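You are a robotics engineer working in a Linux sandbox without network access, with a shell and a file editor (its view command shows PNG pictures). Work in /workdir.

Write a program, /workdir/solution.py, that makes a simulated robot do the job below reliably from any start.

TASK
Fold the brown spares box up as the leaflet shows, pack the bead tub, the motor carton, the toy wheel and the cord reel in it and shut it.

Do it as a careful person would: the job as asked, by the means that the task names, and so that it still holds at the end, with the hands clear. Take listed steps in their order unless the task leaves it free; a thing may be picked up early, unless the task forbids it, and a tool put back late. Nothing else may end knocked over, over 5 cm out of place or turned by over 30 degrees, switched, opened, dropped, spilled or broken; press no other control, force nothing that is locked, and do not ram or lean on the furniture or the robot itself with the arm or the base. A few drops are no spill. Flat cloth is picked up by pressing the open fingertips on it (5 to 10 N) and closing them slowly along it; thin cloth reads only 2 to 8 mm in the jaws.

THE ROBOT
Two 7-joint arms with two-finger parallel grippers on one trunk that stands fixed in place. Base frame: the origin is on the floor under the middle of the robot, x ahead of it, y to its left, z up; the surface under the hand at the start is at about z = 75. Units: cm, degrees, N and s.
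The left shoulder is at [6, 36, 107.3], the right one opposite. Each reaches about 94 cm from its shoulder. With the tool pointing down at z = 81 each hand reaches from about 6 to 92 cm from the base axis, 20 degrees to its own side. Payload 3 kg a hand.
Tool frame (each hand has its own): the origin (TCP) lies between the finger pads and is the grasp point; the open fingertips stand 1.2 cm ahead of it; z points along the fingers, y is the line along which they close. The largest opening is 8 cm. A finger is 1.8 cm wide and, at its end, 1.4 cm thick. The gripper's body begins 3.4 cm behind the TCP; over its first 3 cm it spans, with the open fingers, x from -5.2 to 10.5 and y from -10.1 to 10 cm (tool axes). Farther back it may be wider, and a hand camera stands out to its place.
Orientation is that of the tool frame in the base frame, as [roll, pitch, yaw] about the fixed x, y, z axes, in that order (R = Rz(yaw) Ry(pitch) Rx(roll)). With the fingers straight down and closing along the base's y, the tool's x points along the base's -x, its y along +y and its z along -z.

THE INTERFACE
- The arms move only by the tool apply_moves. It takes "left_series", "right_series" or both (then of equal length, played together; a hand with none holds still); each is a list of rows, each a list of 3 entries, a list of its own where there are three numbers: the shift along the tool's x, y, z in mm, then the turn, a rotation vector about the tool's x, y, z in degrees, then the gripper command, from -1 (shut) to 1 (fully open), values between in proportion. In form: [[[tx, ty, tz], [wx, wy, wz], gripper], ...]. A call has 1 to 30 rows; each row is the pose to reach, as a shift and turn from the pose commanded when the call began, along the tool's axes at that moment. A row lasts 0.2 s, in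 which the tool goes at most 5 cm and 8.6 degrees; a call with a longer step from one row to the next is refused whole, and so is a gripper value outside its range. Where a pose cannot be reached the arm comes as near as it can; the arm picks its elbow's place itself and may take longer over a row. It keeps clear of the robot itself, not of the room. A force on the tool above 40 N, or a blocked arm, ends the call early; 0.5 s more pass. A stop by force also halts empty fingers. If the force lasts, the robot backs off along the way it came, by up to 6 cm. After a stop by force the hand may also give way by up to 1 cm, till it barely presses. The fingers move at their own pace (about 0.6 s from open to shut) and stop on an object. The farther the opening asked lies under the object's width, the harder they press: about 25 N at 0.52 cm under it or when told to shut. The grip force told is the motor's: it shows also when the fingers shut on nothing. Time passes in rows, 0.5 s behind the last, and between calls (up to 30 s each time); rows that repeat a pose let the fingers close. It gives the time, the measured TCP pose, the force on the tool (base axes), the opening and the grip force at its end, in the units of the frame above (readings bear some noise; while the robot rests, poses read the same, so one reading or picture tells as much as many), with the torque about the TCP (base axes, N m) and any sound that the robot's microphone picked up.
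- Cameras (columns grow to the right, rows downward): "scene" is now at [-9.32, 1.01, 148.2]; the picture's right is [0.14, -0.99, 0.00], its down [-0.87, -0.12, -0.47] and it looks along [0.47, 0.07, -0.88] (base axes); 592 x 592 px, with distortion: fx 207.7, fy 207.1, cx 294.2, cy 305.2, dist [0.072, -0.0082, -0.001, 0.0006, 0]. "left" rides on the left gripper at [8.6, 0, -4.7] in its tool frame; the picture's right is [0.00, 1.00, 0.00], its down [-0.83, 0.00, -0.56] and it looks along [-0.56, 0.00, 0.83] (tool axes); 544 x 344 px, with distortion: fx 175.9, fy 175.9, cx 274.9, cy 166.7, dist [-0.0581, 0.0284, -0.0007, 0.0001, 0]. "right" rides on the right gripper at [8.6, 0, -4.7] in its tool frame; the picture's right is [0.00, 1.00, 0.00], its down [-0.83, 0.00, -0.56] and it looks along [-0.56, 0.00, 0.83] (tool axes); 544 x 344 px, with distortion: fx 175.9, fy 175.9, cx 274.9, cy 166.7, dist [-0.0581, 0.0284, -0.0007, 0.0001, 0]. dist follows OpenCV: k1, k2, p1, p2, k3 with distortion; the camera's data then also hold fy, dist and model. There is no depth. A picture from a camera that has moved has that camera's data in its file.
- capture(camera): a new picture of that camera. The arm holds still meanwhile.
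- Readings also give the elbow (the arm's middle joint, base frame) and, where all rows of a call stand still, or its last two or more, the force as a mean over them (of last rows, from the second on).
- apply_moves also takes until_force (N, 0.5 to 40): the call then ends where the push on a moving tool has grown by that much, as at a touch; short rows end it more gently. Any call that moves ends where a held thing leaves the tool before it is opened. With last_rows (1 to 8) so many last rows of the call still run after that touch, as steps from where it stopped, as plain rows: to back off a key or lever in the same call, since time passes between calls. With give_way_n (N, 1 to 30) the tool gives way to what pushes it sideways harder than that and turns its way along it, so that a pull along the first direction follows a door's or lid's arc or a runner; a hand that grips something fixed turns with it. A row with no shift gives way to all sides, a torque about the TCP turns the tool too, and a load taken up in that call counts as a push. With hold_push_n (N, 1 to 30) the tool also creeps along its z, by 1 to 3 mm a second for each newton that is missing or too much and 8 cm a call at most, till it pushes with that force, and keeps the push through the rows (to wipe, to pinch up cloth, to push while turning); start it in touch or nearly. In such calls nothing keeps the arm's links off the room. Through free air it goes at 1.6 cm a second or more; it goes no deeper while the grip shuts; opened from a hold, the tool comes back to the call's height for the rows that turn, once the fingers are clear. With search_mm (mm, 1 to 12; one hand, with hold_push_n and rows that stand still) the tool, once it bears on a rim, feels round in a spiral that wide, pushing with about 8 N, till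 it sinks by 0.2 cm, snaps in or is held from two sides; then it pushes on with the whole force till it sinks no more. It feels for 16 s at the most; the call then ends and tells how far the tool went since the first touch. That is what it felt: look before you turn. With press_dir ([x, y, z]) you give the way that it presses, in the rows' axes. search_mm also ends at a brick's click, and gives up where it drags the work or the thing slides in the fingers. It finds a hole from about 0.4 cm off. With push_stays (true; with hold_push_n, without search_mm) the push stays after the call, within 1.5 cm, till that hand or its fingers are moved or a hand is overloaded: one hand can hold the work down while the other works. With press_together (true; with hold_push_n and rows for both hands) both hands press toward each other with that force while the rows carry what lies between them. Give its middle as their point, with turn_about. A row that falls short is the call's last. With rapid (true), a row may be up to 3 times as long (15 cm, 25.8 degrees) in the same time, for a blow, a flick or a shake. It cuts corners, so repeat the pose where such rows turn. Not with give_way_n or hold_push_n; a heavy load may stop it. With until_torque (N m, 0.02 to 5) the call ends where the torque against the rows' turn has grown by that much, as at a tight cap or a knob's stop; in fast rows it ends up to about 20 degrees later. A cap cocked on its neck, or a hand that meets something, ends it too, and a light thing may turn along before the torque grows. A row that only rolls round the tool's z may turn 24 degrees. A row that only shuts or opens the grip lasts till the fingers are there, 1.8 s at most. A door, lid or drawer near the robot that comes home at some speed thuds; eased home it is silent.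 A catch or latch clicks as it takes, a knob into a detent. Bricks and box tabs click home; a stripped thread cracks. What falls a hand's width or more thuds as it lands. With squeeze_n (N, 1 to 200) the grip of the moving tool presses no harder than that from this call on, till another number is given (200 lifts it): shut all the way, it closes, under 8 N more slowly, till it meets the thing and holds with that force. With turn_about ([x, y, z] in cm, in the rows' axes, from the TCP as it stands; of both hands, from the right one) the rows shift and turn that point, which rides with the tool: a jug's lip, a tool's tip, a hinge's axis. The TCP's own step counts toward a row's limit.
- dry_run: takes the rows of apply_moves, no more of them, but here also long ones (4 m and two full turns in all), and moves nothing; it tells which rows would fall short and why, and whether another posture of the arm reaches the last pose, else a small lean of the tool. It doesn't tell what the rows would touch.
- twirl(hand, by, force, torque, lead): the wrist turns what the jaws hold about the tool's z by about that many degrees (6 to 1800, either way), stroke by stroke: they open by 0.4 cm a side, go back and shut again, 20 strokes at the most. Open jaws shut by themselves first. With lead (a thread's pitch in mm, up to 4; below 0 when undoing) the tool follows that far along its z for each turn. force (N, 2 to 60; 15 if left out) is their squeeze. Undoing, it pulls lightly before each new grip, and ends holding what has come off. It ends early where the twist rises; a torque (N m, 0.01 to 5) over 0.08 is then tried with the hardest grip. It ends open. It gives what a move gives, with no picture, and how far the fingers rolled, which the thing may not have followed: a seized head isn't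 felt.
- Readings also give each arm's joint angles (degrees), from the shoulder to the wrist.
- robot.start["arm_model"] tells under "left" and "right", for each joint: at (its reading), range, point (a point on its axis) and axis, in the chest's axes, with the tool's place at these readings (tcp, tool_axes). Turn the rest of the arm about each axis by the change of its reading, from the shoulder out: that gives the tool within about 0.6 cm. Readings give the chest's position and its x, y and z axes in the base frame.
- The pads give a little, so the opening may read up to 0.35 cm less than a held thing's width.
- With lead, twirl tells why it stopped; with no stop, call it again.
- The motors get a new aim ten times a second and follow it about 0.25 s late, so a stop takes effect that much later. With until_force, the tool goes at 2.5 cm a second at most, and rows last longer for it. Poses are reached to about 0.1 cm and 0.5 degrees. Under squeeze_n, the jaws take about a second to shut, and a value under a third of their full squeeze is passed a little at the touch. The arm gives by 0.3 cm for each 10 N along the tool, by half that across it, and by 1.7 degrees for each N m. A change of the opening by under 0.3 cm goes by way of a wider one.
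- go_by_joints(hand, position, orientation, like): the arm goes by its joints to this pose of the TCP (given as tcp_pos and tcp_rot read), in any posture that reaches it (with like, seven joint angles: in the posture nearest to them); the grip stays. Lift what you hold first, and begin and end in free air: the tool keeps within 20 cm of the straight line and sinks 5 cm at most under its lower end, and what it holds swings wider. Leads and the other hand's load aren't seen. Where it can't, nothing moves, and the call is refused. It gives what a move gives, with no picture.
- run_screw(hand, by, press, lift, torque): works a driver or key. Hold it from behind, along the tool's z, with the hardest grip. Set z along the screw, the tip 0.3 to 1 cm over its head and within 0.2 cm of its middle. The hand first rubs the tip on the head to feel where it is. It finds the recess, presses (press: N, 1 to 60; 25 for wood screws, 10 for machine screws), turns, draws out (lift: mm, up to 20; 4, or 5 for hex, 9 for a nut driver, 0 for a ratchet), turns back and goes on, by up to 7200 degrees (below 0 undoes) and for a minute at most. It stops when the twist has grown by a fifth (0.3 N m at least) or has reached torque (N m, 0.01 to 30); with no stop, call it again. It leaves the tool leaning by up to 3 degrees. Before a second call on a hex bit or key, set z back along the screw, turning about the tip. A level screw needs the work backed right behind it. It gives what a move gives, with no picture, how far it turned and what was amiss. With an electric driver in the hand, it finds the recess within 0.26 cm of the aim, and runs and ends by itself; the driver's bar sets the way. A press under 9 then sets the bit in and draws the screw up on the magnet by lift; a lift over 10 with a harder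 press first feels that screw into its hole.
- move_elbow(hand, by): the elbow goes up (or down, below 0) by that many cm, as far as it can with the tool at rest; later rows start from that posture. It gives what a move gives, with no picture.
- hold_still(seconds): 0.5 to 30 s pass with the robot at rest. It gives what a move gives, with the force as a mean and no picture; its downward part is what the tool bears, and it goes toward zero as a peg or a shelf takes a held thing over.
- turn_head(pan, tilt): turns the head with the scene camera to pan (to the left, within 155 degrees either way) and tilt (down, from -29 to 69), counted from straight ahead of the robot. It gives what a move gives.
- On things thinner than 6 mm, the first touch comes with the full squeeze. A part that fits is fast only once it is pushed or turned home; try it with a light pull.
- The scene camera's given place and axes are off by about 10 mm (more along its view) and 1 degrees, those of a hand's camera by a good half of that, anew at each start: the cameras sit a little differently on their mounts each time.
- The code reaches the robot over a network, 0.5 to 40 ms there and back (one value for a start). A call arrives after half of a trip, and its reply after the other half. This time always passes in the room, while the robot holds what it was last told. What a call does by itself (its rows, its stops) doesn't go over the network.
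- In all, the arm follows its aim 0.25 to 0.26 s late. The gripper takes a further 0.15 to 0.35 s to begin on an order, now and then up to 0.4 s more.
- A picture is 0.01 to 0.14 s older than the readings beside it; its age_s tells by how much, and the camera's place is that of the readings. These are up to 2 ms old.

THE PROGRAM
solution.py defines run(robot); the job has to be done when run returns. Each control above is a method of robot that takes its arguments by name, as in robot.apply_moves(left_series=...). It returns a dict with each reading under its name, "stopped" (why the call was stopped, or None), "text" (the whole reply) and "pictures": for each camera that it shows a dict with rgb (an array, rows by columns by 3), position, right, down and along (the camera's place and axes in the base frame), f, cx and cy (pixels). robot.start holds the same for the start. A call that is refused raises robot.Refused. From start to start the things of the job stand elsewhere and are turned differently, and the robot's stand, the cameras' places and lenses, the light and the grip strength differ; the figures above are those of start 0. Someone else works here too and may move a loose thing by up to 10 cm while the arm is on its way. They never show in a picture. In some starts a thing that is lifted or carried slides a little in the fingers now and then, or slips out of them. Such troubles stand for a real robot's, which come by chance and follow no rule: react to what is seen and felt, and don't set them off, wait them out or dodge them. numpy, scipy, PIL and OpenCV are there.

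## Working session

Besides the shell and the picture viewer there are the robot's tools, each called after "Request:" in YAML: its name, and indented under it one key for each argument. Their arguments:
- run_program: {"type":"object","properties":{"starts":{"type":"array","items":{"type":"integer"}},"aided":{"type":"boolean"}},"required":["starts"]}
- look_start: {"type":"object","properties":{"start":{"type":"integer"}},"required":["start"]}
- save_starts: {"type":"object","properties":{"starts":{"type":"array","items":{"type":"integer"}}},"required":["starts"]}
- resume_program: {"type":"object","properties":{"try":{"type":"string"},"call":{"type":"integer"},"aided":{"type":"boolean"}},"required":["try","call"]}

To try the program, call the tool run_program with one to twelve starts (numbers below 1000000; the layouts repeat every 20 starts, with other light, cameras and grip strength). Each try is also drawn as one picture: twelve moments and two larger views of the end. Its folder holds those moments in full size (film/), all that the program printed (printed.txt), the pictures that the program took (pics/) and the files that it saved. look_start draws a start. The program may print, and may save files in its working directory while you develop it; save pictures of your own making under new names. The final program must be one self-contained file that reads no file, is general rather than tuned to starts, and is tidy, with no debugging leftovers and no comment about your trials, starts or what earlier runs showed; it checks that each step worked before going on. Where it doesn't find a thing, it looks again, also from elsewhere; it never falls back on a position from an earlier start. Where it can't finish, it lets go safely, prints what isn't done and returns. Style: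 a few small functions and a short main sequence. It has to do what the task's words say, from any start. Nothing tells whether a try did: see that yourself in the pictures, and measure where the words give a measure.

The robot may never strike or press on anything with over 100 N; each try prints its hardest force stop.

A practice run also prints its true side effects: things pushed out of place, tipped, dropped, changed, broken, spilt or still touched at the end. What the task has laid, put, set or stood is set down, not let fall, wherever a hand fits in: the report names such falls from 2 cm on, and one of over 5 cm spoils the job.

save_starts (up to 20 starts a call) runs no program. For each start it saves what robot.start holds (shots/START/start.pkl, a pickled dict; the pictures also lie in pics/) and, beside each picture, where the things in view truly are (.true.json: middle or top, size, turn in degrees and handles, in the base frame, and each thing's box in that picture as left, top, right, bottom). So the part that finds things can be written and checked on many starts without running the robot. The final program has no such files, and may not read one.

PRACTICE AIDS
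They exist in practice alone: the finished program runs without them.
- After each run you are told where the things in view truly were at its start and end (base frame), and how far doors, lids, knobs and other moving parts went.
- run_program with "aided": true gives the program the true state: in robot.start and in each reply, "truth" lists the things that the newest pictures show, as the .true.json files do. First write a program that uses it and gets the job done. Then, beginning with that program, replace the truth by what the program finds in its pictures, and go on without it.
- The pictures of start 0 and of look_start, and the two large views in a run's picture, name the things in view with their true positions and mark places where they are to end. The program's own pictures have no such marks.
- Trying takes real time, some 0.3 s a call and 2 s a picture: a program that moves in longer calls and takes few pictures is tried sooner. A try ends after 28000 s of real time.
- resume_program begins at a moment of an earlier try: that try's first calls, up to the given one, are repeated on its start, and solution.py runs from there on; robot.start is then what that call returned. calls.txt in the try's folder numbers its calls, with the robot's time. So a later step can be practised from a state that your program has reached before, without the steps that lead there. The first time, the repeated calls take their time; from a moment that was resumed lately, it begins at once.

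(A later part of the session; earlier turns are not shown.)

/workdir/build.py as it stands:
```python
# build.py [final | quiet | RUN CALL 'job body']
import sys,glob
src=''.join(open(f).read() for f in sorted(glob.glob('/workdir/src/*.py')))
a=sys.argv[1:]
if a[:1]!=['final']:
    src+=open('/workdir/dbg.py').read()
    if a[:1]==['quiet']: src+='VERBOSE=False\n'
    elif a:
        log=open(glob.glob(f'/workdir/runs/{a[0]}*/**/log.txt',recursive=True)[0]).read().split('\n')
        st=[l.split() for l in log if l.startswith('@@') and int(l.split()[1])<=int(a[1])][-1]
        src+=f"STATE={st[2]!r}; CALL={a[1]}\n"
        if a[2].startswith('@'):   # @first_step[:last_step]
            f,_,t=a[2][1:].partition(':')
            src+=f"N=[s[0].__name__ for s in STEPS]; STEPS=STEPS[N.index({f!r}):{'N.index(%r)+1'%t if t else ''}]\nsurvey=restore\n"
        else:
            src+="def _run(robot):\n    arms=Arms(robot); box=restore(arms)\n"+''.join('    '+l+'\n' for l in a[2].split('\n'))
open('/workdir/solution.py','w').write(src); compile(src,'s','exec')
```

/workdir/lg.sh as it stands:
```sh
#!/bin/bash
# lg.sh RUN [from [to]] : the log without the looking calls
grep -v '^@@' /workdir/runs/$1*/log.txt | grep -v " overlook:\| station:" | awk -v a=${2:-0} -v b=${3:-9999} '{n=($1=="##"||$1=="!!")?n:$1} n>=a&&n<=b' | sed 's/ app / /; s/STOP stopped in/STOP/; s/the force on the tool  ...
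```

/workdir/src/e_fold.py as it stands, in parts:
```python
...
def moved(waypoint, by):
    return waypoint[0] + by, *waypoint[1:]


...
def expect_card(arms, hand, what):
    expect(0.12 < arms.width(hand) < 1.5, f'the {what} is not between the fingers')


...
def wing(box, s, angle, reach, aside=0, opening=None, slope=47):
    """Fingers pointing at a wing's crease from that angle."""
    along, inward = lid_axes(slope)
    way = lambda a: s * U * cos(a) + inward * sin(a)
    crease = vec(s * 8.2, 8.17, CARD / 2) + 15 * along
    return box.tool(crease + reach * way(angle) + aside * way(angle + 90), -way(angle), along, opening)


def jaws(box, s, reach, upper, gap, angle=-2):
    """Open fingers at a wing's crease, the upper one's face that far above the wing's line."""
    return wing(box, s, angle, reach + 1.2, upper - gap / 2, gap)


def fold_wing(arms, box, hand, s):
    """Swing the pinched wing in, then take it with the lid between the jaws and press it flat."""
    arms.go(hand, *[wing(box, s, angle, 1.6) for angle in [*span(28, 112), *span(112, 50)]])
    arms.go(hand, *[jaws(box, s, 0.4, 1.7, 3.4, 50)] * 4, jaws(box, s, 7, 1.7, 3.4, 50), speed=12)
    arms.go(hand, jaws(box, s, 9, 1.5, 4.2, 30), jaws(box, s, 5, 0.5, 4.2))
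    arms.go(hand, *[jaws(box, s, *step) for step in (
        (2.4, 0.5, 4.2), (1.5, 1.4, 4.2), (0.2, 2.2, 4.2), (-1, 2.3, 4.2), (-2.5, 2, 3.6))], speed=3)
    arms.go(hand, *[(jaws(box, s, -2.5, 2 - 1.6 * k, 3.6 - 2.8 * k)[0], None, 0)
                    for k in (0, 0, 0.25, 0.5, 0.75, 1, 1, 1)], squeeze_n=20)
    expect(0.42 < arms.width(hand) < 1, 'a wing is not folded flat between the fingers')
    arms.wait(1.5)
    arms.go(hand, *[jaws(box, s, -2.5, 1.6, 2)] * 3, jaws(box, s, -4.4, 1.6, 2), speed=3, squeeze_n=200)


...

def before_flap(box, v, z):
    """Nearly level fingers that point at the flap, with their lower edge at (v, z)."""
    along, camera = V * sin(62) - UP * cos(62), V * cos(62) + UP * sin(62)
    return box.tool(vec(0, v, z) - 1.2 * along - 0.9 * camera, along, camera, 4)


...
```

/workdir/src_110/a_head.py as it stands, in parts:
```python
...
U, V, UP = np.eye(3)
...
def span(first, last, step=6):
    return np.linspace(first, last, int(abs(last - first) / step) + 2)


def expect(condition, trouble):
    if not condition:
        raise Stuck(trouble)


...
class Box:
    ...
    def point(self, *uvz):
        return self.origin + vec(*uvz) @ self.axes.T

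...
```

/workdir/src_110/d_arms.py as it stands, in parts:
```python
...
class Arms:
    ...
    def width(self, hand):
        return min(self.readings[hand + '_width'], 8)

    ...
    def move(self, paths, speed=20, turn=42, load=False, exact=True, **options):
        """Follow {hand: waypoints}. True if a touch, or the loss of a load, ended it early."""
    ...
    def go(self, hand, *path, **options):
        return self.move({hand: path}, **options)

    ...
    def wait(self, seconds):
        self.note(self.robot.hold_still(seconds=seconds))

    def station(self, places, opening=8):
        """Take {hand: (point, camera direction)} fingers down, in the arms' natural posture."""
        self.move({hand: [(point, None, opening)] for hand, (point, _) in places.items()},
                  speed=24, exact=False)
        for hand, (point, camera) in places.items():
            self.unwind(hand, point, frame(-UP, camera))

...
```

```bash
cd /workdir && python3 - <<'EOF'
p='src/e_fold.py'; s=open(p).read()
old=s[s.index("def fold_wing(arms, box, hand, s):"):s.index("def before_flap")]
new='''def pinch_wings(arms, box, hands):
    """Each of the {side: hand} takes the wing at that side."""
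    each = lambda path, **options: arms.move({hand: path(s) for s, hand in hands.items()}, **options)
    slope = box.folds['back'] + box.folds['lid'] * 2 / 3 - 2
    each(lambda s: [wing(box, s, 45, reach, -3.6, 8, slope + 8) for reach in (6, 1.3)])
    each(lambda s: [wing(box, s, 45, 1.3, -3.6, 8, slope)], speed=6)
    each(lambda s: [wing(box, s, 45, 1.5, -w / 2, w, slope) for w in [*span(7.2, 0, 0.5), 0, 0, 0, 0]])
    for hand in hands.values():
        expect_card(arms, hand, 'wing')
    each(lambda s: [wing(box, s, angle, 1.6) for angle in span(45, 28)], speed=6)


def swing_wing(arms, box, hand, s):
    arms.go(hand, *[wing(box, s, angle, 1.6) for angle in [*span(28, 112), *span(112, 50)]])
    arms.go(hand, *[jaws(box, s, 0.4, 1.7, 3.4, 50)] * 4, jaws(box, s, 7, 1.7, 3.4, 50), speed=12)


def press_wing(arms, box, hand, s):
    """Take the wing with the lid between the jaws, press it flat and stay to steady the lid."""
    arms.go(hand, jaws(box, s, 9, 1.5, 4.2, 30), jaws(box, s, 5, 0.5, 4.2))
    arms.go(hand, *[jaws(box, s, *step) for step in (
        (2.4, 0.5, 4.2), (1.5, 1.4, 4.2), (0.2, 2.2, 4.2), (-1, 2.3, 4.2), (-2.5, 2, 3.6))], speed=3)
    arms.go(hand, *[(jaws(box, s, -2.5, 2 - 1.6 * k, 3.6 - 2.8 * k)[0], None, 0)
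                    for k in (0, 0, 0.25, 0.5, 0.75, 1, 1, 1)], squeeze_n=20)
    expect(0.42 < arms.width(hand) < 1, 'a wing is not folded flat between the fingers')
    arms.wait(1.5)
    arms.go(hand, *[jaws(box, s, -2.5, 1.6, 2)] * 3, jaws(box, s, -4.4, 1.6, 2), speed=3, squeeze_n=200)


def fold_wings(arms, box):
    """Fold the wings one by one, while the other hand steadies the lid."""
    hands = {1: box.front_hand, -1: box.lid_hand}
    both = lambda path, **options: arms.move({hand: path(s) for s, hand in hands.items()}, **options)
    unfolded = {s: hand for s, hand in hands.items() if box.folds['wing', s] < 72}
    if not unfolded:
        return
    arms.station({hand: (box.point(s * 24, 10, 26), -U) for s, hand in hands.items()})
    pinch_wings(arms, box, unfolded)
    for s in sorted(hands, key=lambda s: s in unfolded):
        if s in unfolded:
            swing_wing(arms, box, hands[s], s)
        press_wing(arms, box, hands[s], s)
    both(lambda s: [(jaws(box, s, -4.4 + 2 * k, 1.6 + 3.8 * k, 2 + 4.5 * k)[0], None, 6.5)
                    for k in (0, 0.3, 0.6, 1, 1, 1)])
    both(lambda s: [jaws(box, s, 5, 5.4, 6.5), moved(jaws(box, s, 9, 5.4, 6.5), 4 * UP)], speed=8)


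'''
open(p,'w').write(s.replace(old,new))
EOF
grep -n "wing" src/a_head.py; python3 build.py 110_start221 331 'print([(box.local(arms.pose(h)[0]),arms.width(h),arms.force(h)) for h in HANDS],LOG.state())
arms.aim["left"]=jaws(box,1,-4.4,1.6,2); arms.aim["right"]=(*arms.pose("right"),0)
arms.look()
N=[s[0].__name__ for s in STEPS]; todo=STEPS[N.index("fold_wings"):]
let_go(arms); box=inspect(arms,box,todo[0][1])
for step in todo: box=perform(arms,box,*step)'
```

```text
77:        wing = [(8.2, 13.9), (9.9, 14.9), (11.3, 16.5), (12.6, 18.9), (12.6, 26.3), (8.2, 28)]
79:        panels['wing', s] = ('lid', (8.2 * s, 0), s * U, [(u * s, v) for u, v in wing])
```

Request:
resume_program:
  try: "110_start221"
  call: 331
  aided: true

```text
start 221: the program ran to its end; ended at 877 s after 189 calls; force stops 0; side effects: none; picture: runs/112_start221/film.png
truly, at the start (base frame, cm): brown spares box middle [58.5, 2.8, 75.1], turned -167.0 degrees; bead tub middle [57.1, 37.4, 76.3], turned 128.0 degrees; brown spares box inside top [58.5, 2.6, 75.3], turned -167.0 degrees; motor carton middle [52.3, 29.3, 76.3], turned -76.0 degrees; toy wheel middle [57.1, -35.9, 76.0], turned -91.0 degrees; cord reel middle [44.0, -15.3, 76.3], turned -11.0 degrees; brown spares box right lid wing middle [53.1, -20.4, 75.1], turned to 0.0 degrees (shut 90.0, open 0.0); brown spares box inner wall middle [54.8, 19.2, 75.1], turned to -0.0 degrees (shut 90.0, open 0.0); brown spares box wall top middle [55.5, 16.3, 75.1], turned to -0.0 degrees (shut 90.0, open 0.0); brown spares box front wall middle [56.1, 13.4, 75.1], turned to -0.0 degrees (shut 90.0, open 0.0); brown spares box lid middle [63.1, -17.8, 75.1], turned to 0.0 degrees (shut 90.0, open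 0.0); brown spares box right back ear middle [49.8, -10.2, 75.1], turned to 0.0 degrees (shut 90.0, open 0.0); brown spares box right front ear middle [45.1, 10.8, 75.1], turned to -0.0 degrees (shut 90.0, open 0.0); brown spares box lid flap middle [65.2, -27.4, 75.1], turned to 0.0 degrees (shut 90.0, open 0.0); brown spares box back wall middle [60.8, -7.8, 75.1], turned to -0.0 degrees (shut 90.0, open 0.0); brown spares box left front ear middle [67.1, 15.7, 75.1], turned to -0.0 degrees (shut 90.0, open 0.0)
truly, at the end (base frame, cm): brown spares box middle [55.0, -0.3, 75.1], turned 180.0 degrees; brown spares box wall top middle [55.0, 7.5, 80.5], turned to 76.7 degrees (shut 90.0, open 0.0); brown spares box inner wall middle [55.0, 7.2, 78.0], turned to 102.3 degrees (shut 90.0, open 0.0); brown spares box lid flap middle [55.0, 6.7, 78.1], turned to 86.9 degrees (shut 90.0, open 0.0); brown spares box front wall middle [55.0, 7.9, 77.8], turned to 89.6 degrees (shut 90.0, open 0.0); brown spares box right front ear middle [49.2, 7.5, 77.8], turned to 89.6 degrees (shut 90.0, open 0.0); brown spares box lid middle [55.0, -1.0, 80.4], turned to 92.9 degrees (shut 90.0, open 0.0); brown spares box right lid wing middle [47.2, -0.7, 78.4], turned to 101.8 degrees (shut 90.0, open 0.0); brown spares box right side middle [46.3, -0.3, 77.8], turned to 89.4 degrees (shut 90.0, open 0.0); brown spares box back wall middle [54.9, -8.6, 77.8], turned to 87.7 degrees (shut 90.0, open 0.0); brown spares box left side middle [63.6, -0.3, 77.8], turned to 89.4 degrees (shut 90.0, open 0.0); brown spares box right back ear middle [49.2, -8.1, 77.8], turned to 89.5 degrees (shut 90.0, open 0.0); leaflet middle [91.8, -1.5, 88.3], turned -72.0 degrees
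truly, parts that move: brown spares box right lid wing turns from 90 (shut) to 0 (open) degrees: 0 at the start, 0 to 172 on the way, 101.8 at the end; brown spares box inner wall turns from 90 (shut) to 0 (open) degrees: -0 at the start, -0 to 102.3 on the way, 102.3 at the end; brown spares box wall top turns from 90 (shut) to 0 (open) degrees: -0 at the start, -0 to 79 on the way, 76.7 at the end; brown spares box front wall turns from 90 (shut) to 0 (open) degrees: -0 at the start, -0 to 89.6 on the way, 89.6 at the end; brown spares box lid turns from 90 (shut) to 0 (open) degrees: 0 at the start, 0 to 92.9 on the way, 92.9 at the end; brown spares box right back ear turns from 90 (shut) to 0 (open) degrees: 0 at the start, 0 to 90.3 on the way, 89.5 at the end; brown spares box right front ear turns from 90 (shut) to 0 (open) degrees: -0 at the start, -0 to 89.6 on the way, 89.6 at the end; brown spares box lid flap turns from 90 (shut) to 0 (open) degrees: 0 at the start, 0 to 106.6 on the way, 86.9 at the end
[(array([ 6.1, 17.9, 11.3]), 2.25, array([-2.3, 27.5,  0.7])), (array([-8. , 18.1, 11.2]), 0.0, array([  3.6, -25.7,   5.9]))] BW=35 FL=51 LBE=88 LID=12 LS=89 LW=85 RBE=88 RS=89 RW=155 WT=78.9 box=[52.4,2.7,75.6],96,3 carton=[47.0,49.0,76.3],0 reel=[47.0,-49.0,76.3],0 tub=[57.1,49.0,76.3],0 wheel=[56.9,-49.0,76.0],0
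336 !! the right arm did not reach its pose
  short [ 0.3 -1.   0.1] 1.0 336 let_go:534 app R[-6.9 18.3 11.2]f1w3.51 box=[52.4,5.3,75.6],99,3   [21,23,-4,158,109,93,-43] []
   every row is in reach every row is in reach [24.76, 30.7, 133.57] [24.66, -29.07, 132.74]
343 at [  54.4    7.3 -108.1] e[ 0.  -0.2 -0.1] sh0.95 FL70/52 RW97/98 LW55/52
372 at [  54.9    7.5 -107.4] e[ 0.1 -0.1 -0.4] sh0.92 FL70/51 LW100/100
378 at [  54.9    7.5 -107.4] e[ 0.1 -0.1 -0.4] sh0.96 FL70/51
404 at [  55.     7.5 -107.2] e[ 0.1 -0.1 -0.2] sh0.96 FL70/51
430 at [  55.     7.3 -107.5] e[ 0.1 -0.1 -0.5] sh0.98 FL70/51
456 at [  55.     7.3 -107.6] e[ 0.1 -0.1  0.4] sh0.97 FL70/51
482 at [  55.     7.4 -107.6] e[ 0.1 -0.   0.4] sh0.96 FL70/51
488 at [  55.     7.3 -107.6] e[ 0.1 -0.1  0.4] sh0.96 FL70/51
500 at [54.9 -0.3 -0. ] e[ 0.  -0.1 -0. ] sh0.93 FL69/51
518 at [55.  -0.4  0. ] e[-0.  -0.1  0. ] sh0.93 BW88/88 LID90/93 FL88/87
```

```bash
cd /workdir; python3 build.py final; W=200 ./lg.sh 112_start221 0 385 | grep -v "unwind\|spot"
```

```text
332 _run:1332 cap 
333 _run:1332 cap 
334 let_go:534 L[ 6.1 17.8 11.4]f30w5.75 RW=133 [22,22,-2,157,112,91,-42]
335 let_go:535 L[10. 18. 11.7]f1w5.79 BW=41 LID=8 LW=52 RW=98 box=[51.8,4.6,75.2],95,0 [18,22,-6,159,104,94,-44]
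336 let_go:534 R[-6.9 18.3 11.2]f1w3.51 box=[52.4,5.3,75.6],99,3 [21,23,-4,158,109,93,-43]
!! the right arm did not reach its pose
337 let_go:537 L[10.1 18.1 22.1]f1w5.75 R[-7.2 18.4 22.1]f1w3.51 BW=46 box=[51.8,6.0,75.1],94,0 [18,-5,-6,168,104,87,-27] [21,-4,-3,167,109,85,-27]
## 343 at [ 54.4 7.3 -108.1] e[ 0. -0.2 -0.1] sh0.95 FL70/52 RW97/98 LW55/52
## vote+ (wing,1):2219/0.89
## vote+ (wing,-1):7259/0.99
## STEP fold_wings from 343
## vote- (wing,1):64/0.92
## vote- (wing,-1):2420/0.01
347 pinch_wings:912 R[-11.5 18.9 10.9]f2w8.01 [20,16,18,145,96,55,-8]
348 pinch_wings:913 R[-11.5 20.3 9.4]f1w8.01 BW=39 [23,16,20,146,103,48,-17]
349 pinch_wings:914 R[-9.4 18.2 11.3]f1w0.27 LID=6 LW=44 box=[54.5,7.8,75.2],73,0 [23,15,20,143,98,47,-11]
350 pinch_wings:917 R[-9.7 17.8 11.5]f1w0.27 BW=42 LW=30 box=[54.8,7.3,75.5],71,2 [20,16,20,147,119,57,-27]
351 press_wing:927 L[14.5 19.6 10. ]f1w4.16 box=[54.8,7.3,75.6],71,2 [-15,34,-2,134,58,99,-33]
352 press_wing:928 L[ 7. 18.2 11.4]f1w3.60 LW=26 RW=135 box=[54.6,7.9,75.2],74,1 [-10,29,4,140,67,94,-33]
353 press_wing:930 L[ 7. 18.4 11.2]f1w0.55 BW=40 LW=29 RW=172 box=[54.8,7.6,75.4],72,1 [-10,30,4,140,67,94,-33]
354 press_wing:933 hol box=[54.8,7.6,75.4],73,1 
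355 press_wing:934 L[ 5. 17.9 11.5]f1w2.04 RW=157 box=[54.7,7.7,75.3],73,1 [-9,29,5,141,69,93,-33]
356 swing_wing:921 R[-9.2 17.5 12. ]f3w0.28 BW=42 LW=50 box=[54.5,7.6,75.2],72,0 [20,16,21,140,88,49,-1]
357 swing_wing:922 R[-13.4 14. 15.3]f1w3.39 WT=78.8 [15,8,17,144,81,56,2]
358 press_wing:927 R[-14.3 19.8 9.9]f1w4.17 box=[54.5,7.7,75.2],72,0 [14,28,21,160,143,91,-55]
359 press_wing:928 R[-7.1 18.2 11.3]f6w3.60 LW=132 box=[54.7,7.9,75.3],73,1 [17,28,25,151,149,83,-51]
360 press_wing:930 R[-7. 18.3 11.3]f1w0.52 FL=51 LW=172 RW=155 box=[54.7,7.6,75.5],73,2 STOP row 2 (left hand): the held thing left the tool; the commanded pose is now the measured one [17,28,25,150,1
361 press_wing:930 R[-7. 18.3 11.1]f3w0.52 BW=40 RW=158 box=[54.8,7.7,75.4],73,1 [17,29,25,150,149,83,-52]
362 press_wing:933 hol RW=156 box=[54.7,7.7,75.4],73,1 
363 press_wing:934 R[-7. 18. 11.4]f2w2.05 LW=142 RW=146 box=[54.5,7.4,75.2],72,0 STOP row 3 (left hand): the held thing left the tool; the commanded pose is now the measured one [17,28,25,150,149,82,-
364 press_wing:934 R[-5. 17.8 11.6]f3w2.05 LW=157 RW=157 box=[54.9,7.6,75.4],73,1 [18,29,26,147,150,80,-51]
365 fold_wings:950 L[ 7.1 16.9 12.5]f1w6.52 R[-7. 16.7 12.5]f1w6.52 LW=100 RW=103 box=[54.8,7.6,75.1],73,0 [-10,28,4,139,67,94,-30] [16,26,25,150,148,80,-49]
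366 fold_wings:952 L[18.5 17.1 16.3]f1w6.52 R[-18.3 17.2 16.3]f0w6.52 [-18,27,-2,131,56,105,-25] [8,8,22,170,140,87,-43]
## 372 at [ 54.9 7.5 -107.4] e[ 0.1 -0.1 -0.4] sh0.92 FL70/51 LW100/100
## vote+ (wing,1):185/0.99
## vote+ (wing,-1):803/0.91
## STEP pack from 372
## 378 at [ 54.9 7.5 -107.4] e[ 0.1 -0.1 -0.4] sh0.96 FL70/51
385 hover:1050 L[12.4 15.3 37. ]f1w8.02 [16,-28,2,140,1,68,16]
```

```bash
cd /workdir && python3 build.py final && wc -l solution.py && awk 'length>104' solution.py | head && python3 -m pyflakes solution.py 2>&1 | head; python3 -c "import ast;ast.parse(open('solution.py').read())" && cp -r src src_113 && md5sum solution.py
```

```text
1229 solution.py
python3.13: No module named pyflakes
8548848de03d31bdbf47bf75f87c6332  solution.py
```

Request:
run_program:
  starts: [241,240,242,243,244,245,246,248,249,250,252,254]

```text
start 241: the program ran to its end; ended at 858 s after 501 calls; force stops 0; side effects: none; picture: runs/113_start241/film.png
truly, at the start (base frame, cm): brown spares box middle [58.5, 2.8, 75.1], turned -167.0 degrees; bead tub middle [57.1, 37.4, 76.3], turned 128.0 degrees; brown spares box inside top [58.5, 2.6, 75.3], turned -167.0 degrees; motor carton middle [52.3, 29.3, 76.3], turned -76.0 degrees; toy wheel middle [57.1, -35.9, 76.0], turned -91.0 degrees; cord reel middle [44.0, -15.3, 76.3], turned -11.0 degrees; brown spares box inner wall middle [54.8, 19.2, 75.1], turned to -0.0 degrees (shut 90.0, open 0.0); brown spares box lid flap middle [65.2, -27.4, 75.1], turned to 0.0 degrees (shut 90.0, open 0.0); brown spares box wall top middle [55.5, 16.3, 75.1], turned to -0.0 degrees (shut 90.0, open 0.0); brown spares box right lid wing middle [53.1, -20.4, 75.1], turned to 0.0 degrees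 (shut 90.0, open 0.0); brown spares box lid middle [63.1, -17.8, 75.1], turned to 0.0 degrees (shut 90.0, open 0.0); brown spares box left front ear middle [67.1, 15.7, 75.1], turned to -0.0 degrees (shut 90.0, open 0.0); brown spares box front wall middle [56.1, 13.4, 75.1], turned to -0.0 degrees (shut 90.0, open 0.0); brown spares box left lid wing middle [73.1, -15.9, 75.1], turned to 0.0 degrees (shut 90.0, open 0.0); brown spares box right back ear middle [49.8, -10.2, 75.1], turned to 0.0 degrees (shut 90.0, open 0.0); brown spares box back wall middle [60.8, -7.8, 75.1], turned to -0.0 degrees (shut 90.0, open 0.0)
truly, at the end (base frame, cm): brown spares box middle [55.1, -0.3, 75.1], turned 180.0 degrees; brown spares box wall top middle [55.2, 7.6, 80.5], turned to 78.4 degrees (shut 90.0, open 0.0); brown spares box lid flap middle [55.2, 6.8, 78.1], turned to 87.0 degrees (shut 90.0, open 0.0); brown spares box inner wall middle [55.2, 7.2, 78.0], turned to 100.7 degrees (shut 90.0, open 0.0); brown spares box front wall middle [55.2, 7.9, 77.8], turned to 89.6 degrees (shut 90.0, open 0.0); brown spares box right front ear middle [49.4, 7.6, 77.8], turned to 89.6 degrees (shut 90.0, open 0.0); brown spares box lid middle [55.1, -1.0, 80.4], turned to 92.8 degrees (shut 90.0, open 0.0); brown spares box right lid wing middle [47.2, -0.6, 78.4], turned to 98.7 degrees (shut 90.0, open 0.0); brown spares box right side middle [46.5, -0.3, 77.8], turned to 89.5 degrees (shut 90.0, open 0.0); brown spares box back wall middle [55.1, -8.5, 77.8], turned to 87.7 degrees (shut 90.0, open 0.0); brown spares box left side middle [63.8, -0.3, 77.8], turned to 89.4 degrees (shut 90.0, open 0.0); brown spares box right back ear middle [49.4, -8.1, 77.8], turned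 to 89.5 degrees (shut 90.0, open 0.0); leaflet middle [91.8, -1.5, 88.3], turned -72.0 degrees
truly, parts that move: brown spares box inner wall turns from 90 (shut) to 0 (open) degrees: -0 at the start, -0.2 to 125.2 on the way, 100.7 at the end; brown spares box lid flap turns from 90 (shut) to 0 (open) degrees: 0 at the start, 0 to 108.7 on the way, 87 at the end; brown spares box wall top turns from 90 (shut) to 0 (open) degrees: -0 at the start, -0.1 to 80.1 on the way, 78.4 at the end; brown spares box right lid wing turns from 90 (shut) to 0 (open) degrees: 0 at the start, 0 to 172 on the way, 98.7 at the end; brown spares box lid turns from 90 (shut) to 0 (open) degrees: 0 at the start, -1.1 to 92.8 on the way, 92.8 at the end; brown spares box left front ear turns from 90 (shut) to 0 (open) degrees: -0 at the start, -10.9 to 150 on the way, 89.6 at the end; brown spares box front wall turns from 90 (shut) to 0 (open) degrees: -0 at the start, -0.7 to 90.5 on the way, 89.6 at the end; brown spares box left lid wing turns from 90 (shut) to 0 (open) degrees: 0 at the start, 0 to 172 on the way, 98.5 at the end

start 240: the program ran to its end; ended at 864 s after 527 calls; force stops 0; side effects: none; picture: runs/113_start240/film.png
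truly, at the start (base frame, cm): brown spares box middle [47.1, 7.1, 75.1], turned -147.0 degrees; bead tub middle [51.7, 43.5, 76.3], turned 126.0 degrees; brown spares box inside top [47.2, 6.9, 75.3], turned -147.0 degrees; motor carton middle [50.9, 32.9, 76.3], turned -175.0 degrees; toy wheel middle [58.0, -34.1, 76.0], turned 43.0 degrees; cord reel middle [36.0, -24.1, 76.3], turned 169.0 degrees; leaflet middle [84.8, -2.7, 88.3], turned -92.0 degrees; brown spares box lid flap middle [63.9, -19.0, 75.1], turned to 0.0 degrees (shut 90.0, open 0.0); brown spares box left front ear middle [50.8, 22.3, 75.1], turned to -0.0 degrees (shut 90.0, open 0.0); brown spares box left lid wing middle [67.3, -5.4, 75.1], turned to 0.0 degrees (shut 90.0, open 0.0); brown spares box lid middle [58.5, -10.7, 75.1], turned to 0.0 degrees (shut 90.0, open 0.0); brown spares box left side middle [56.6, 13.2, 75.1], turned to -0.0 degrees (shut 90.0, open 0.0); brown spares box wall top middle [39.6, 18.7, 75.1], turned to -0.0 degrees (shut 90.0, open 0.0); brown spares box front wall middle [41.2, 16.2, 75.1], turned to -0.0 degrees (shut 90.0, open 0.0); brown spares box inner wall middle [38.0, 21.2, 75.1], turned to -0.0 degrees (shut 90.0, open 0.0); brown spares box right lid wing middle [50.1, -16.5, 75.1], turned to 0.0 degrees (shut 90.0, open 0.0)
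truly, at the end (base frame, cm): brown spares box middle [45.3, -0.3, 75.1], turned 180.0 degrees; brown spares box wall top middle [45.3, 7.6, 80.5], turned to 76.5 degrees (shut 90.0, open 0.0); brown spares box inner wall middle [45.3, 7.2, 78.0], turned to 102.6 degrees (shut 90.0, open 0.0); brown spares box front wall middle [45.3, 7.9, 77.8], turned to 89.6 degrees (shut 90.0, open 0.0); brown spares box lid flap middle [45.3, 6.8, 78.0], turned to 86.7 degrees (shut 90.0, open 0.0); brown spares box right front ear middle [39.6, 7.6, 77.8], turned to 89.6 degrees (shut 90.0, open 0.0); brown spares box lid middle [45.3, -1.0, 80.3], turned to 93.1 degrees (shut 90.0, open 0.0); brown spares box right lid wing middle [37.4, -0.6, 78.3], turned to 98.7 degrees (shut 90.0, open 0.0); brown spares box right side middle [36.6, -0.2, 77.8], turned to 89.5 degrees (shut 90.0, open 0.0); brown spares box back wall middle [45.3, -8.5, 77.8], turned to 87.7 degrees (shut 90.0, open 0.0); brown spares box left side middle [54.0, -0.3, 77.8], turned to 89.4 degrees (shut 90.0, open 0.0); brown spares box right back ear middle [39.5, -8.1, 77.8], turned to 89.5 degrees (shut 90.0, open 0.0)
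truly, parts that move: brown spares box lid flap turns from 90 (shut) to 0 (open) degrees: 0 at the start, 0 to 111.7 on the way, 86.7 at the end; brown spares box left front ear turns from 90 (shut) to 0 (open) degrees: -0 at the start, -11.8 to 150.4 on the way, 89.6 at the end; brown spares box left lid wing turns from 90 (shut) to 0 (open) degrees: 0 at the start, 0 to 172 on the way, 99.1 at the end; brown spares box lid turns from 90 (shut) to 0 (open) degrees: 0 at the start, -1.3 to 93.1 on the way, 93.1 at the end; brown spares box left side turns from 90 (shut) to 0 (open) degrees: -0 at the start, -0.1 to 141.9 on the way, 89.4 at the end; brown spares box wall top turns from 90 (shut) to 0 (open) degrees: -0 at the start, -0.2 to 80.1 on the way, 76.5 at the end; brown spares box front wall turns from 90 (shut) to 0 (open) degrees: -0 at the start, -1.2 to 90.5 on the way, 89.6 at the end; brown spares box inner wall turns from 90 (shut) to 0 (open) degrees: -0 at the start, -0.7 to 125.6 on the way, 102.6 at the end

start 242: the program ran to its end; ended at 861 s after 510 calls; force stops 1, the hardest at 40 N; side effects: none; picture: runs/113_start242/film.png
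truly, at the start (base frame, cm): brown spares box middle [46.9, 4.8, 75.1], turned -170.0 degrees; bead tub middle [47.3, 42.4, 76.3], turned 158.0 degrees; brown spares box inside top [47.0, 4.7, 75.3], turned -170.0 degrees; motor carton middle [33.0, 35.8, 76.3], turned 28.0 degrees; toy wheel middle [36.8, -35.6, 76.0], turned -29.0 degrees; cord reel middle [55.2, -36.5, 76.3], turned -41.0 degrees; brown spares box inner wall middle [44.1, 21.3, 75.1], turned to -0.0 degrees (shut 90.0, open 0.0); brown spares box wall top middle [44.6, 18.4, 75.1], turned to -0.0 degrees (shut 90.0, open 0.0); brown spares box front wall middle [45.1, 15.5, 75.1], turned to -0.0 degrees (shut 90.0, open 0.0); brown spares box left front ear middle [56.2, 17.3, 75.1], turned to -0.0 degrees (shut 90.0, open 0.0); brown spares box left lid wing middle [60.7, -14.6, 75.1], turned to 0.0 degrees (shut 90.0, open 0.0); brown spares box lid middle [50.5, -16.0, 75.1], turned to 0.0 degrees (shut 90.0, open 0.0); brown spares box lid flap middle [52.2, -25.7, 75.1], turned to 0.0 degrees (shut 90.0, open 0.0); brown spares box back wall middle [48.8, -5.8, 75.1], turned to -0.0 degrees (shut 90.0, open 0.0); brown spares box left back ear middle [59.9, -3.8, 75.1], turned to 0.0 degrees (shut 90.0, open 0.0); brown spares box right front ear middle [34.0, 13.5, 75.1], turned to -0.0 degrees (shut 90.0, open 0.0)
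truly, at the end (base frame, cm): brown spares box middle [40.4, -0.2, 75.1], turned -180.0 degrees; brown spares box wall top middle [40.4, 7.6, 80.5], turned to 79.5 degrees (shut 90.0, open 0.0); brown spares box inner wall middle [40.4, 7.2, 78.0], turned to 99.6 degrees (shut 90.0, open 0.0); brown spares box front wall middle [40.4, 7.9, 77.8], turned to 89.6 degrees (shut 90.0, open 0.0); brown spares box lid flap middle [40.4, 6.8, 77.9], turned to 86.4 degrees (shut 90.0, open 0.0); brown spares box right front ear middle [34.6, 7.6, 77.8], turned to 89.6 degrees (shut 90.0, open 0.0); brown spares box lid middle [40.4, -0.9, 80.3], turned to 93.4 degrees (shut 90.0, open 0.0); brown spares box right lid wing middle [32.5, -0.7, 78.3], turned to 98.5 degrees (shut 90.0, open 0.0); brown spares box right side middle [31.8, -0.3, 77.8], turned to 89.9 degrees (shut 90.0, open 0.0); brown spares box left side middle [49.1, -0.2, 77.8], turned to 89.5 degrees (shut 90.0, open 0.0); brown spares box back wall middle [40.4, -8.5, 77.8], turned to 87.7 degrees (shut 90.0, open 0.0); brown spares box right back ear middle [34.7, -8.1, 77.8], turned to 89.5 degrees (shut 90.0, open 0.0); leaflet middle [74.2, 9.6, 88.3], turned -92.0 degrees
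truly, parts that move: brown spares box inner wall turns from 90 (shut) to 0 (open) degrees: -0 at the start, -0 to 125.2 on the way, 99.6 at the end; brown spares box wall top turns from 90 (shut) to 0 (open) degrees: -0 at the start, -0.2 to 81.8 on the way, 79.5 at the end; brown spares box front wall turns from 90 (shut) to 0 (open) degrees: -0 at the start, -1.7 to 90.5 on the way, 89.6 at the end; brown spares box left front ear turns from 90 (shut) to 0 (open) degrees: -0 at the start, -11.3 to 151.1 on the way, 89.6 at the end; brown spares box left lid wing turns from 90 (shut) to 0 (open) degrees: 0 at the start, 0 to 172 on the way, 98.2 at the end; brown spares box lid turns from 90 (shut) to 0 (open) degrees: 0 at the start, -1.2 to 93.4 on the way, 93.4 at the end; brown spares box lid flap turns from 90 (shut) to 0 (open) degrees: 0 at the start, 0 to 112 on the way, 86.4 at the end; brown spares box back wall turns from 90 (shut) to 0 (open) degrees: -0 at the start, -0.9 to 90.5 on the way, 87.7 at the end

start 243: the program ran to its end; ended at 823 s after 483 calls; force stops 0; side effects: none; picture: runs/113_start243/film.png
truly, at the start (base frame, cm): brown spares box middle [51.9, 2.8, 75.1], turned -168.0 degrees; bead tub middle [42.1, 30.0, 76.3], turned -67.0 degrees; brown spares box inside top [52.0, 2.6, 75.3], turned -168.0 degrees; motor carton middle [64.4, 30.8, 76.3], turned 81.0 degrees; toy wheel middle [42.0, -34.0, 76.0], turned 33.0 degrees; cord reel middle [56.6, -47.5, 76.3], turned -112.0 degrees; brown spares box right lid wing middle [46.6, -20.4, 75.1], turned to 0.0 degrees (shut 90.0, open 0.0); brown spares box lid middle [56.5, -17.8, 75.1], turned to 0.0 degrees (shut 90.0, open 0.0); brown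 spares box lid flap middle [58.6, -27.4, 75.1], turned to 0.0 degrees (shut 90.0, open 0.0); brown spares box right back ear middle [43.2, -10.1, 75.1], turned to 0.0 degrees (shut 90.0, open 0.0); brown spares box back wall middle [54.3, -7.8, 75.1], turned to -0.0 degrees (shut 90.0, open 0.0); brown spares box left lid wing middle [66.6, -15.9, 75.1], turned to 0.0 degrees (shut 90.0, open 0.0); brown spares box front wall middle [49.6, 13.4, 75.1], turned to -0.0 degrees (shut 90.0, open 0.0); brown spares box wall top middle [49.0, 16.3, 75.1], turned to -0.0 degrees (shut 90.0, open 0.0); brown spares box inner wall middle [48.3, 19.2, 75.1], turned to -0.0 degrees (shut 90.0, open 0.0); brown spares box left front ear middle [60.7, 15.7, 75.1], turned to -0.0 degrees (shut 90.0, open 0.0)
truly, at the end (base frame, cm): brown spares box middle [50.4, -0.2, 75.1], turned 180.0 degrees; brown spares box wall top middle [50.4, 7.6, 80.5], turned to 77.1 degrees (shut 90.0, open 0.0); brown spares box inner wall middle [50.4, 7.2, 78.0], turned to 102.0 degrees (shut 90.0, open 0.0); brown spares box front wall middle [50.4, 7.9, 77.8], turned to 89.6 degrees (shut 90.0, open 0.0); brown spares box lid flap middle [50.4, 6.8, 78.0], turned to 86.6 degrees (shut 90.0, open 0.0); brown spares box right front ear middle [44.7, 7.6, 77.8], turned to 89.6 degrees (shut 90.0, open 0.0); brown spares box lid middle [50.4, -0.9, 80.3], turned to 93.2 degrees (shut 90.0, open 0.0); brown spares box right lid wing middle [42.5, -0.6, 78.3], turned to 98.5 degrees (shut 90.0, open 0.0); brown spares box right side middle [41.7, -0.2, 77.8], turned to 89.4 degrees (shut 90.0, open 0.0); brown spares box left lid wing middle [58.3, -0.6, 78.3], turned to 98.0 degrees (shut 90.0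, open 0.0); brown spares box back wall middle [50.4, -8.5, 77.8], turned to 87.7 degrees (shut 90.0, open 0.0); brown spares box left side middle [59.1, -0.2, 77.8], turned to 89.4 degrees (shut 90.0, open 0.0); brown spares box right back ear middle [44.7, -8.1, 77.8], turned to 89.5 degrees (shut 90.0, open 0.0); leaflet middle [87.5, -3.0, 88.3], turned -90.0 degrees
truly, parts that move: brown spares box right lid wing turns from 90 (shut) to 0 (open) degrees: 0 at the start, 0 to 172 on the way, 98.5 at the end; brown spares box lid turns from 90 (shut) to 0 (open) degrees: 0 at the start, -1.1 to 93.2 on the way, 93.2 at the end; brown spares box lid flap turns from 90 (shut) to 0 (open) degrees: 0 at the start, 0 to 111.1 on the way, 86.6 at the end; brown spares box right back ear turns from 90 (shut) to 0 (open) degrees: 0 at the start, -24.1 to 150.5 on the way, 89.5 at the end; brown spares box back wall turns from 90 (shut) to 0 (open) degrees: -0 at the start, -0.5 to 90.5 on the way, 87.7 at the end; brown spares box left lid wing turns from 90 (shut) to 0 (open) degrees: 0 at the start, 0 to 172 on the way, 98 at the end; brown spares box front wall turns from 90 (shut) to 0 (open) degrees: -0 at the start, -1.4 to 90.5 on the way, 89.6 at the end; brown spares box wall top turns from 90 (shut) to 0 (open) degrees: -0 at the start, -0.1 to 79.8 on the way, 77.1 at the end

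start 244: the program ran to its end; ended at 842 s after 510 calls; force stops 0; side effects: none; picture: runs/113_start244/film.png
truly, at the start (base frame, cm): brown spares box middle [57.9, -7.1, 75.1], turned 162.0 degrees; bead tub middle [66.2, 34.3, 76.3], turned -29.0 degrees; brown spares box inside top [57.8, -7.3, 75.3], turned 162.0 degrees; motor carton middle [59.7, 22.5, 76.3], turned -146.0 degrees; toy wheel middle [57.1, -47.2, 76.0], turned 123.0 degrees; cord reel middle [71.8, -30.9, 76.3], turned -161.0 degrees; brown spares box inner wall middle [63.0, 8.8, 75.1], turned to -0.0 degrees (shut 90.0, open 0.0); brown spares box wall top middle [62.1, 6.0, 75.1], turned to -0.0 degrees (shut 90.0, open 0.0); brown spares box right front ear middle [50.4, 6.6, 75.1], turned to -0.0 degrees (shut 90.0, open 0.0); brown spares box front wall middle [61.2, 3.2, 75.1], turned to -0.0 degrees (shut 90.0, open 0.0); brown spares box left lid wing middle [61.0, -30.7, 75.1], turned to 0.0 degrees (shut 90.0, open 0.0); brown spares box lid middle [51.4, -27.3, 75.1], turned to 0.0 degrees (shut 90.0, open 0.0); brown spares box lid flap middle [48.4, -36.6, 75.1], turned to 0.0 degrees (shut 90.0, open 0.0); brown spares box back wall middle [54.5, -17.5, 75.1], turned to -0.0 degrees (shut 90.0, open 0.0); brown spares box left back ear middle [65.3, -20.8, 75.1], turned to 0.0 degrees (shut 90.0, open 0.0); brown spares box right lid wing middle [41.5, -24.4, 75.1], turned to 0.0 degrees (shut 90.0, open 0.0)
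truly, at the end (base frame, cm): brown spares box middle [55.3, -0.1, 75.1], turned 180.0 degrees; brown spares box wall top middle [55.3, 7.7, 80.5], turned to 77.1 degrees (shut 90.0, open 0.0); brown spares box inner wall middle [55.3, 7.4, 78.0], turned to 101.9 degrees (shut 90.0, open 0.0); brown spares box lid flap middle [55.3, 6.9, 78.1], turned to 86.8 degrees (shut 90.0, open 0.0); brown spares box front wall middle [55.3, 8.1, 77.8], turned to 89.6 degrees (shut 90.0, open 0.0); brown spares box right front ear middle [49.6, 7.8, 77.8], turned to 89.6 degrees (shut 90.0, open 0.0); brown spares box lid middle [55.3, -0.8, 80.4], turned to 93.0 degrees (shut 90.0, open 0.0); brown spares box right lid wing middle [47.4, -0.5, 78.3], turned to 98.5 degrees (shut 90.0, open 0.0); brown spares box right side middle [46.6, -0.1, 77.8], turned to 89.7 degrees (shut 90.0, open 0.0); brown spares box left lid wing middle [63.2, -0.6, 78.3], turned to 98.6 degrees (shut 90.0, open 0.0); brown spares box back wall middle [55.2, -8.4, 77.8], turned to 87.7 degrees (shut 90.0, open 0.0); brown spares box left side middle [63.9, -0.2, 77.8], turned to 89.4 degrees (shut 90.0, open 0.0); brown spares box right back ear middle [49.5, -7.9, 77.8], turned to 89.5 degrees (shut 90.0, open 0.0); leaflet middle [92.1, -17.6, 88.3], turned -79.0 degrees
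truly, parts that move: brown spares box inner wall turns from 90 (shut) to 0 (open) degrees: -0 at the start, -0 to 124.8 on the way, 101.9 at the end; brown spares box wall top turns from 90 (shut) to 0 (open) degrees: -0 at the start, -0.2 to 79.9 on the way, 77.1 at the end; brown spares box right front ear turns from 90 (shut) to 0 (open) degrees: -0 at the start, -20.4 to 149.4 on the way, 89.6 at the end; brown spares box front wall turns from 90 (shut) to 0 (open) degrees: -0 at the start, -1 to 90.6 on the way, 89.6 at the end; brown spares box left lid wing turns from 90 (shut) to 0 (open) degrees: 0 at the start, 0 to 172 on the way, 98.6 at the end; brown spares box lid turns from 90 (shut) to 0 (open) degrees: 0 at the start, -1.1 to 93 on the way, 93 at the end; brown spares box lid flap turns from 90 (shut) to 0 (open) degrees: 0 at the start, 0 to 108 on the way, 86.8 at the end; brown spares box back wall turns from 90 (shut) to 0 (open) degrees: -0 at the start, -0.3 to 90.5 on the way, 87.7 at the end

start 245: the program ran to its end; ended at 857 s after 513 calls; force stops 1, the hardest at 40 N; side effects: none; picture: runs/113_start245/film.png
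truly, at the start (base frame, cm): brown spares box middle [49.7, -3.9, 75.1], turned -162.0 degrees; bead tub middle [48.1, 18.6, 76.3], turned 165.0 degrees; brown spares box inside top [49.8, -4.1, 75.3], turned -162.0 degrees; motor carton middle [46.7, 26.1, 76.3], turned 7.0 degrees; toy wheel middle [49.6, -47.7, 76.0], turned -60.0 degrees; cord reel middle [43.7, -38.6, 76.3], turned -106.0 degrees; brown spares box left front ear middle [57.1, 9.8, 75.1], turned to -0.0 degrees (shut 90.0, open 0.0); brown spares box left side middle [60.5, -0.4, 75.1], turned to -0.0 degrees (shut 90.0, open 0.0); brown spares box front wall middle [46.3, 6.3, 75.1], turned to -0.0 degrees (shut 90.0, open 0.0); brown spares box wall top middle [45.4, 9.2, 75.1], turned to -0.0 degrees (shut 90.0, open 0.0); brown spares box inner wall middle [44.5, 12.0, 75.1], turned to -0.0 degrees (shut 90.0, open 0.0); brown spares box right lid wing middle [46.8, -27.5, 75.1], turned to 0.0 degrees (shut 90.0, open 0.0); brown spares box right back ear middle [42.4, -17.7, 75.1], turned to 0.0 degrees (shut 90.0, open 0.0); brown spares box lid middle [56.4, -24.0, 75.1], turned to 0.0 degrees (shut 90.0, open 0.0); brown spares box back wall middle [53.2, -14.2, 75.1], turned to -0.0 degrees (shut 90.0, open 0.0); brown spares box left back ear middle [63.9, -10.6, 75.1], turned to 0.0 degrees (shut 90.0, open 0.0)
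truly, at the end (base frame, cm): brown spares box middle [50.2, -0.1, 75.1], turned 180.0 degrees; brown spares box wall top middle [50.2, 7.8, 80.5], turned to 77.8 degrees (shut 90.0, open 0.0); brown spares box inner wall middle [50.2, 7.4, 78.0], turned to 101.2 degrees (shut 90.0, open 0.0); brown spares box lid flap middle [50.2, 6.9, 78.1], turned to 86.9 degrees (shut 90.0, open 0.0); brown spares box front wall middle [50.2, 8.1, 77.8], turned to 89.6 degrees (shut 90.0, open 0.0); brown spares box right front ear middle [44.5, 7.8, 77.8], turned to 89.6 degrees (shut 90.0, open 0.0); brown spares box lid middle [50.2, -0.8, 80.4], turned to 92.9 degrees (shut 90.0, open 0.0); brown spares box right lid wing middle [42.3, -0.5, 78.3], turned to 98.8 degrees (shut 90.0, open 0.0); brown spares box right side middle [41.5, -0.1, 77.8], turned to 89.6 degrees (shut 90.0, open 0.0); brown spares box back wall middle [50.2, -8.4, 77.8], turned to 87.7 degrees (shut 90.0, open 0.0); brown spares box left side middle [58.9, -0.1, 77.8], turned to 89.4 degrees (shut 90.0, open 0.0); brown spares box right back ear middle [44.5, -7.9, 77.8], turned to 89.5 degrees (shut 90.0, open 0.0); leaflet middle [83.0, -22.4, 88.3], turned -101.0 degrees
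truly, parts that move: brown spares box left front ear turns from 90 (shut) to 0 (open) degrees: -0 at the start, -11.3 to 149.3 on the way, 89.6 at the end; brown spares box left side turns from 90 (shut) to 0 (open) degrees: -0 at the start, -0 to 141.6 on the way, 89.4 at the end; brown spares box front wall turns from 90 (shut) to 0 (open) degrees: -0 at the start, -1 to 90.5 on the way, 89.6 at the end; brown spares box wall top turns from 90 (shut) to 0 (open) degrees: -0 at the start, -0.2 to 80.1 on the way, 77.8 at the end; brown spares box inner wall turns from 90 (shut) to 0 (open) degrees: -0 at the start, -0 to 123.8 on the way, 101.2 at the end; brown spares box right lid wing turns from 90 (shut) to 0 (open) degrees: 0 at the start, 0 to 172 on the way, 98.8 at the end; brown spares box right back ear turns from 90 (shut) to 0 (open) degrees: 0 at the start, -19.2 to 151.2 on the way, 89.5 at the end; brown spares box lid turns from 90 (shut) to 0 (open) degrees: 0 at the start, -1.2 to 92.9 on the way, 92.9 at the end

start 246: the program ran to its end; ended at 807 s after 467 calls; force stops 0; side effects: none; picture: runs/113_start246/film.png
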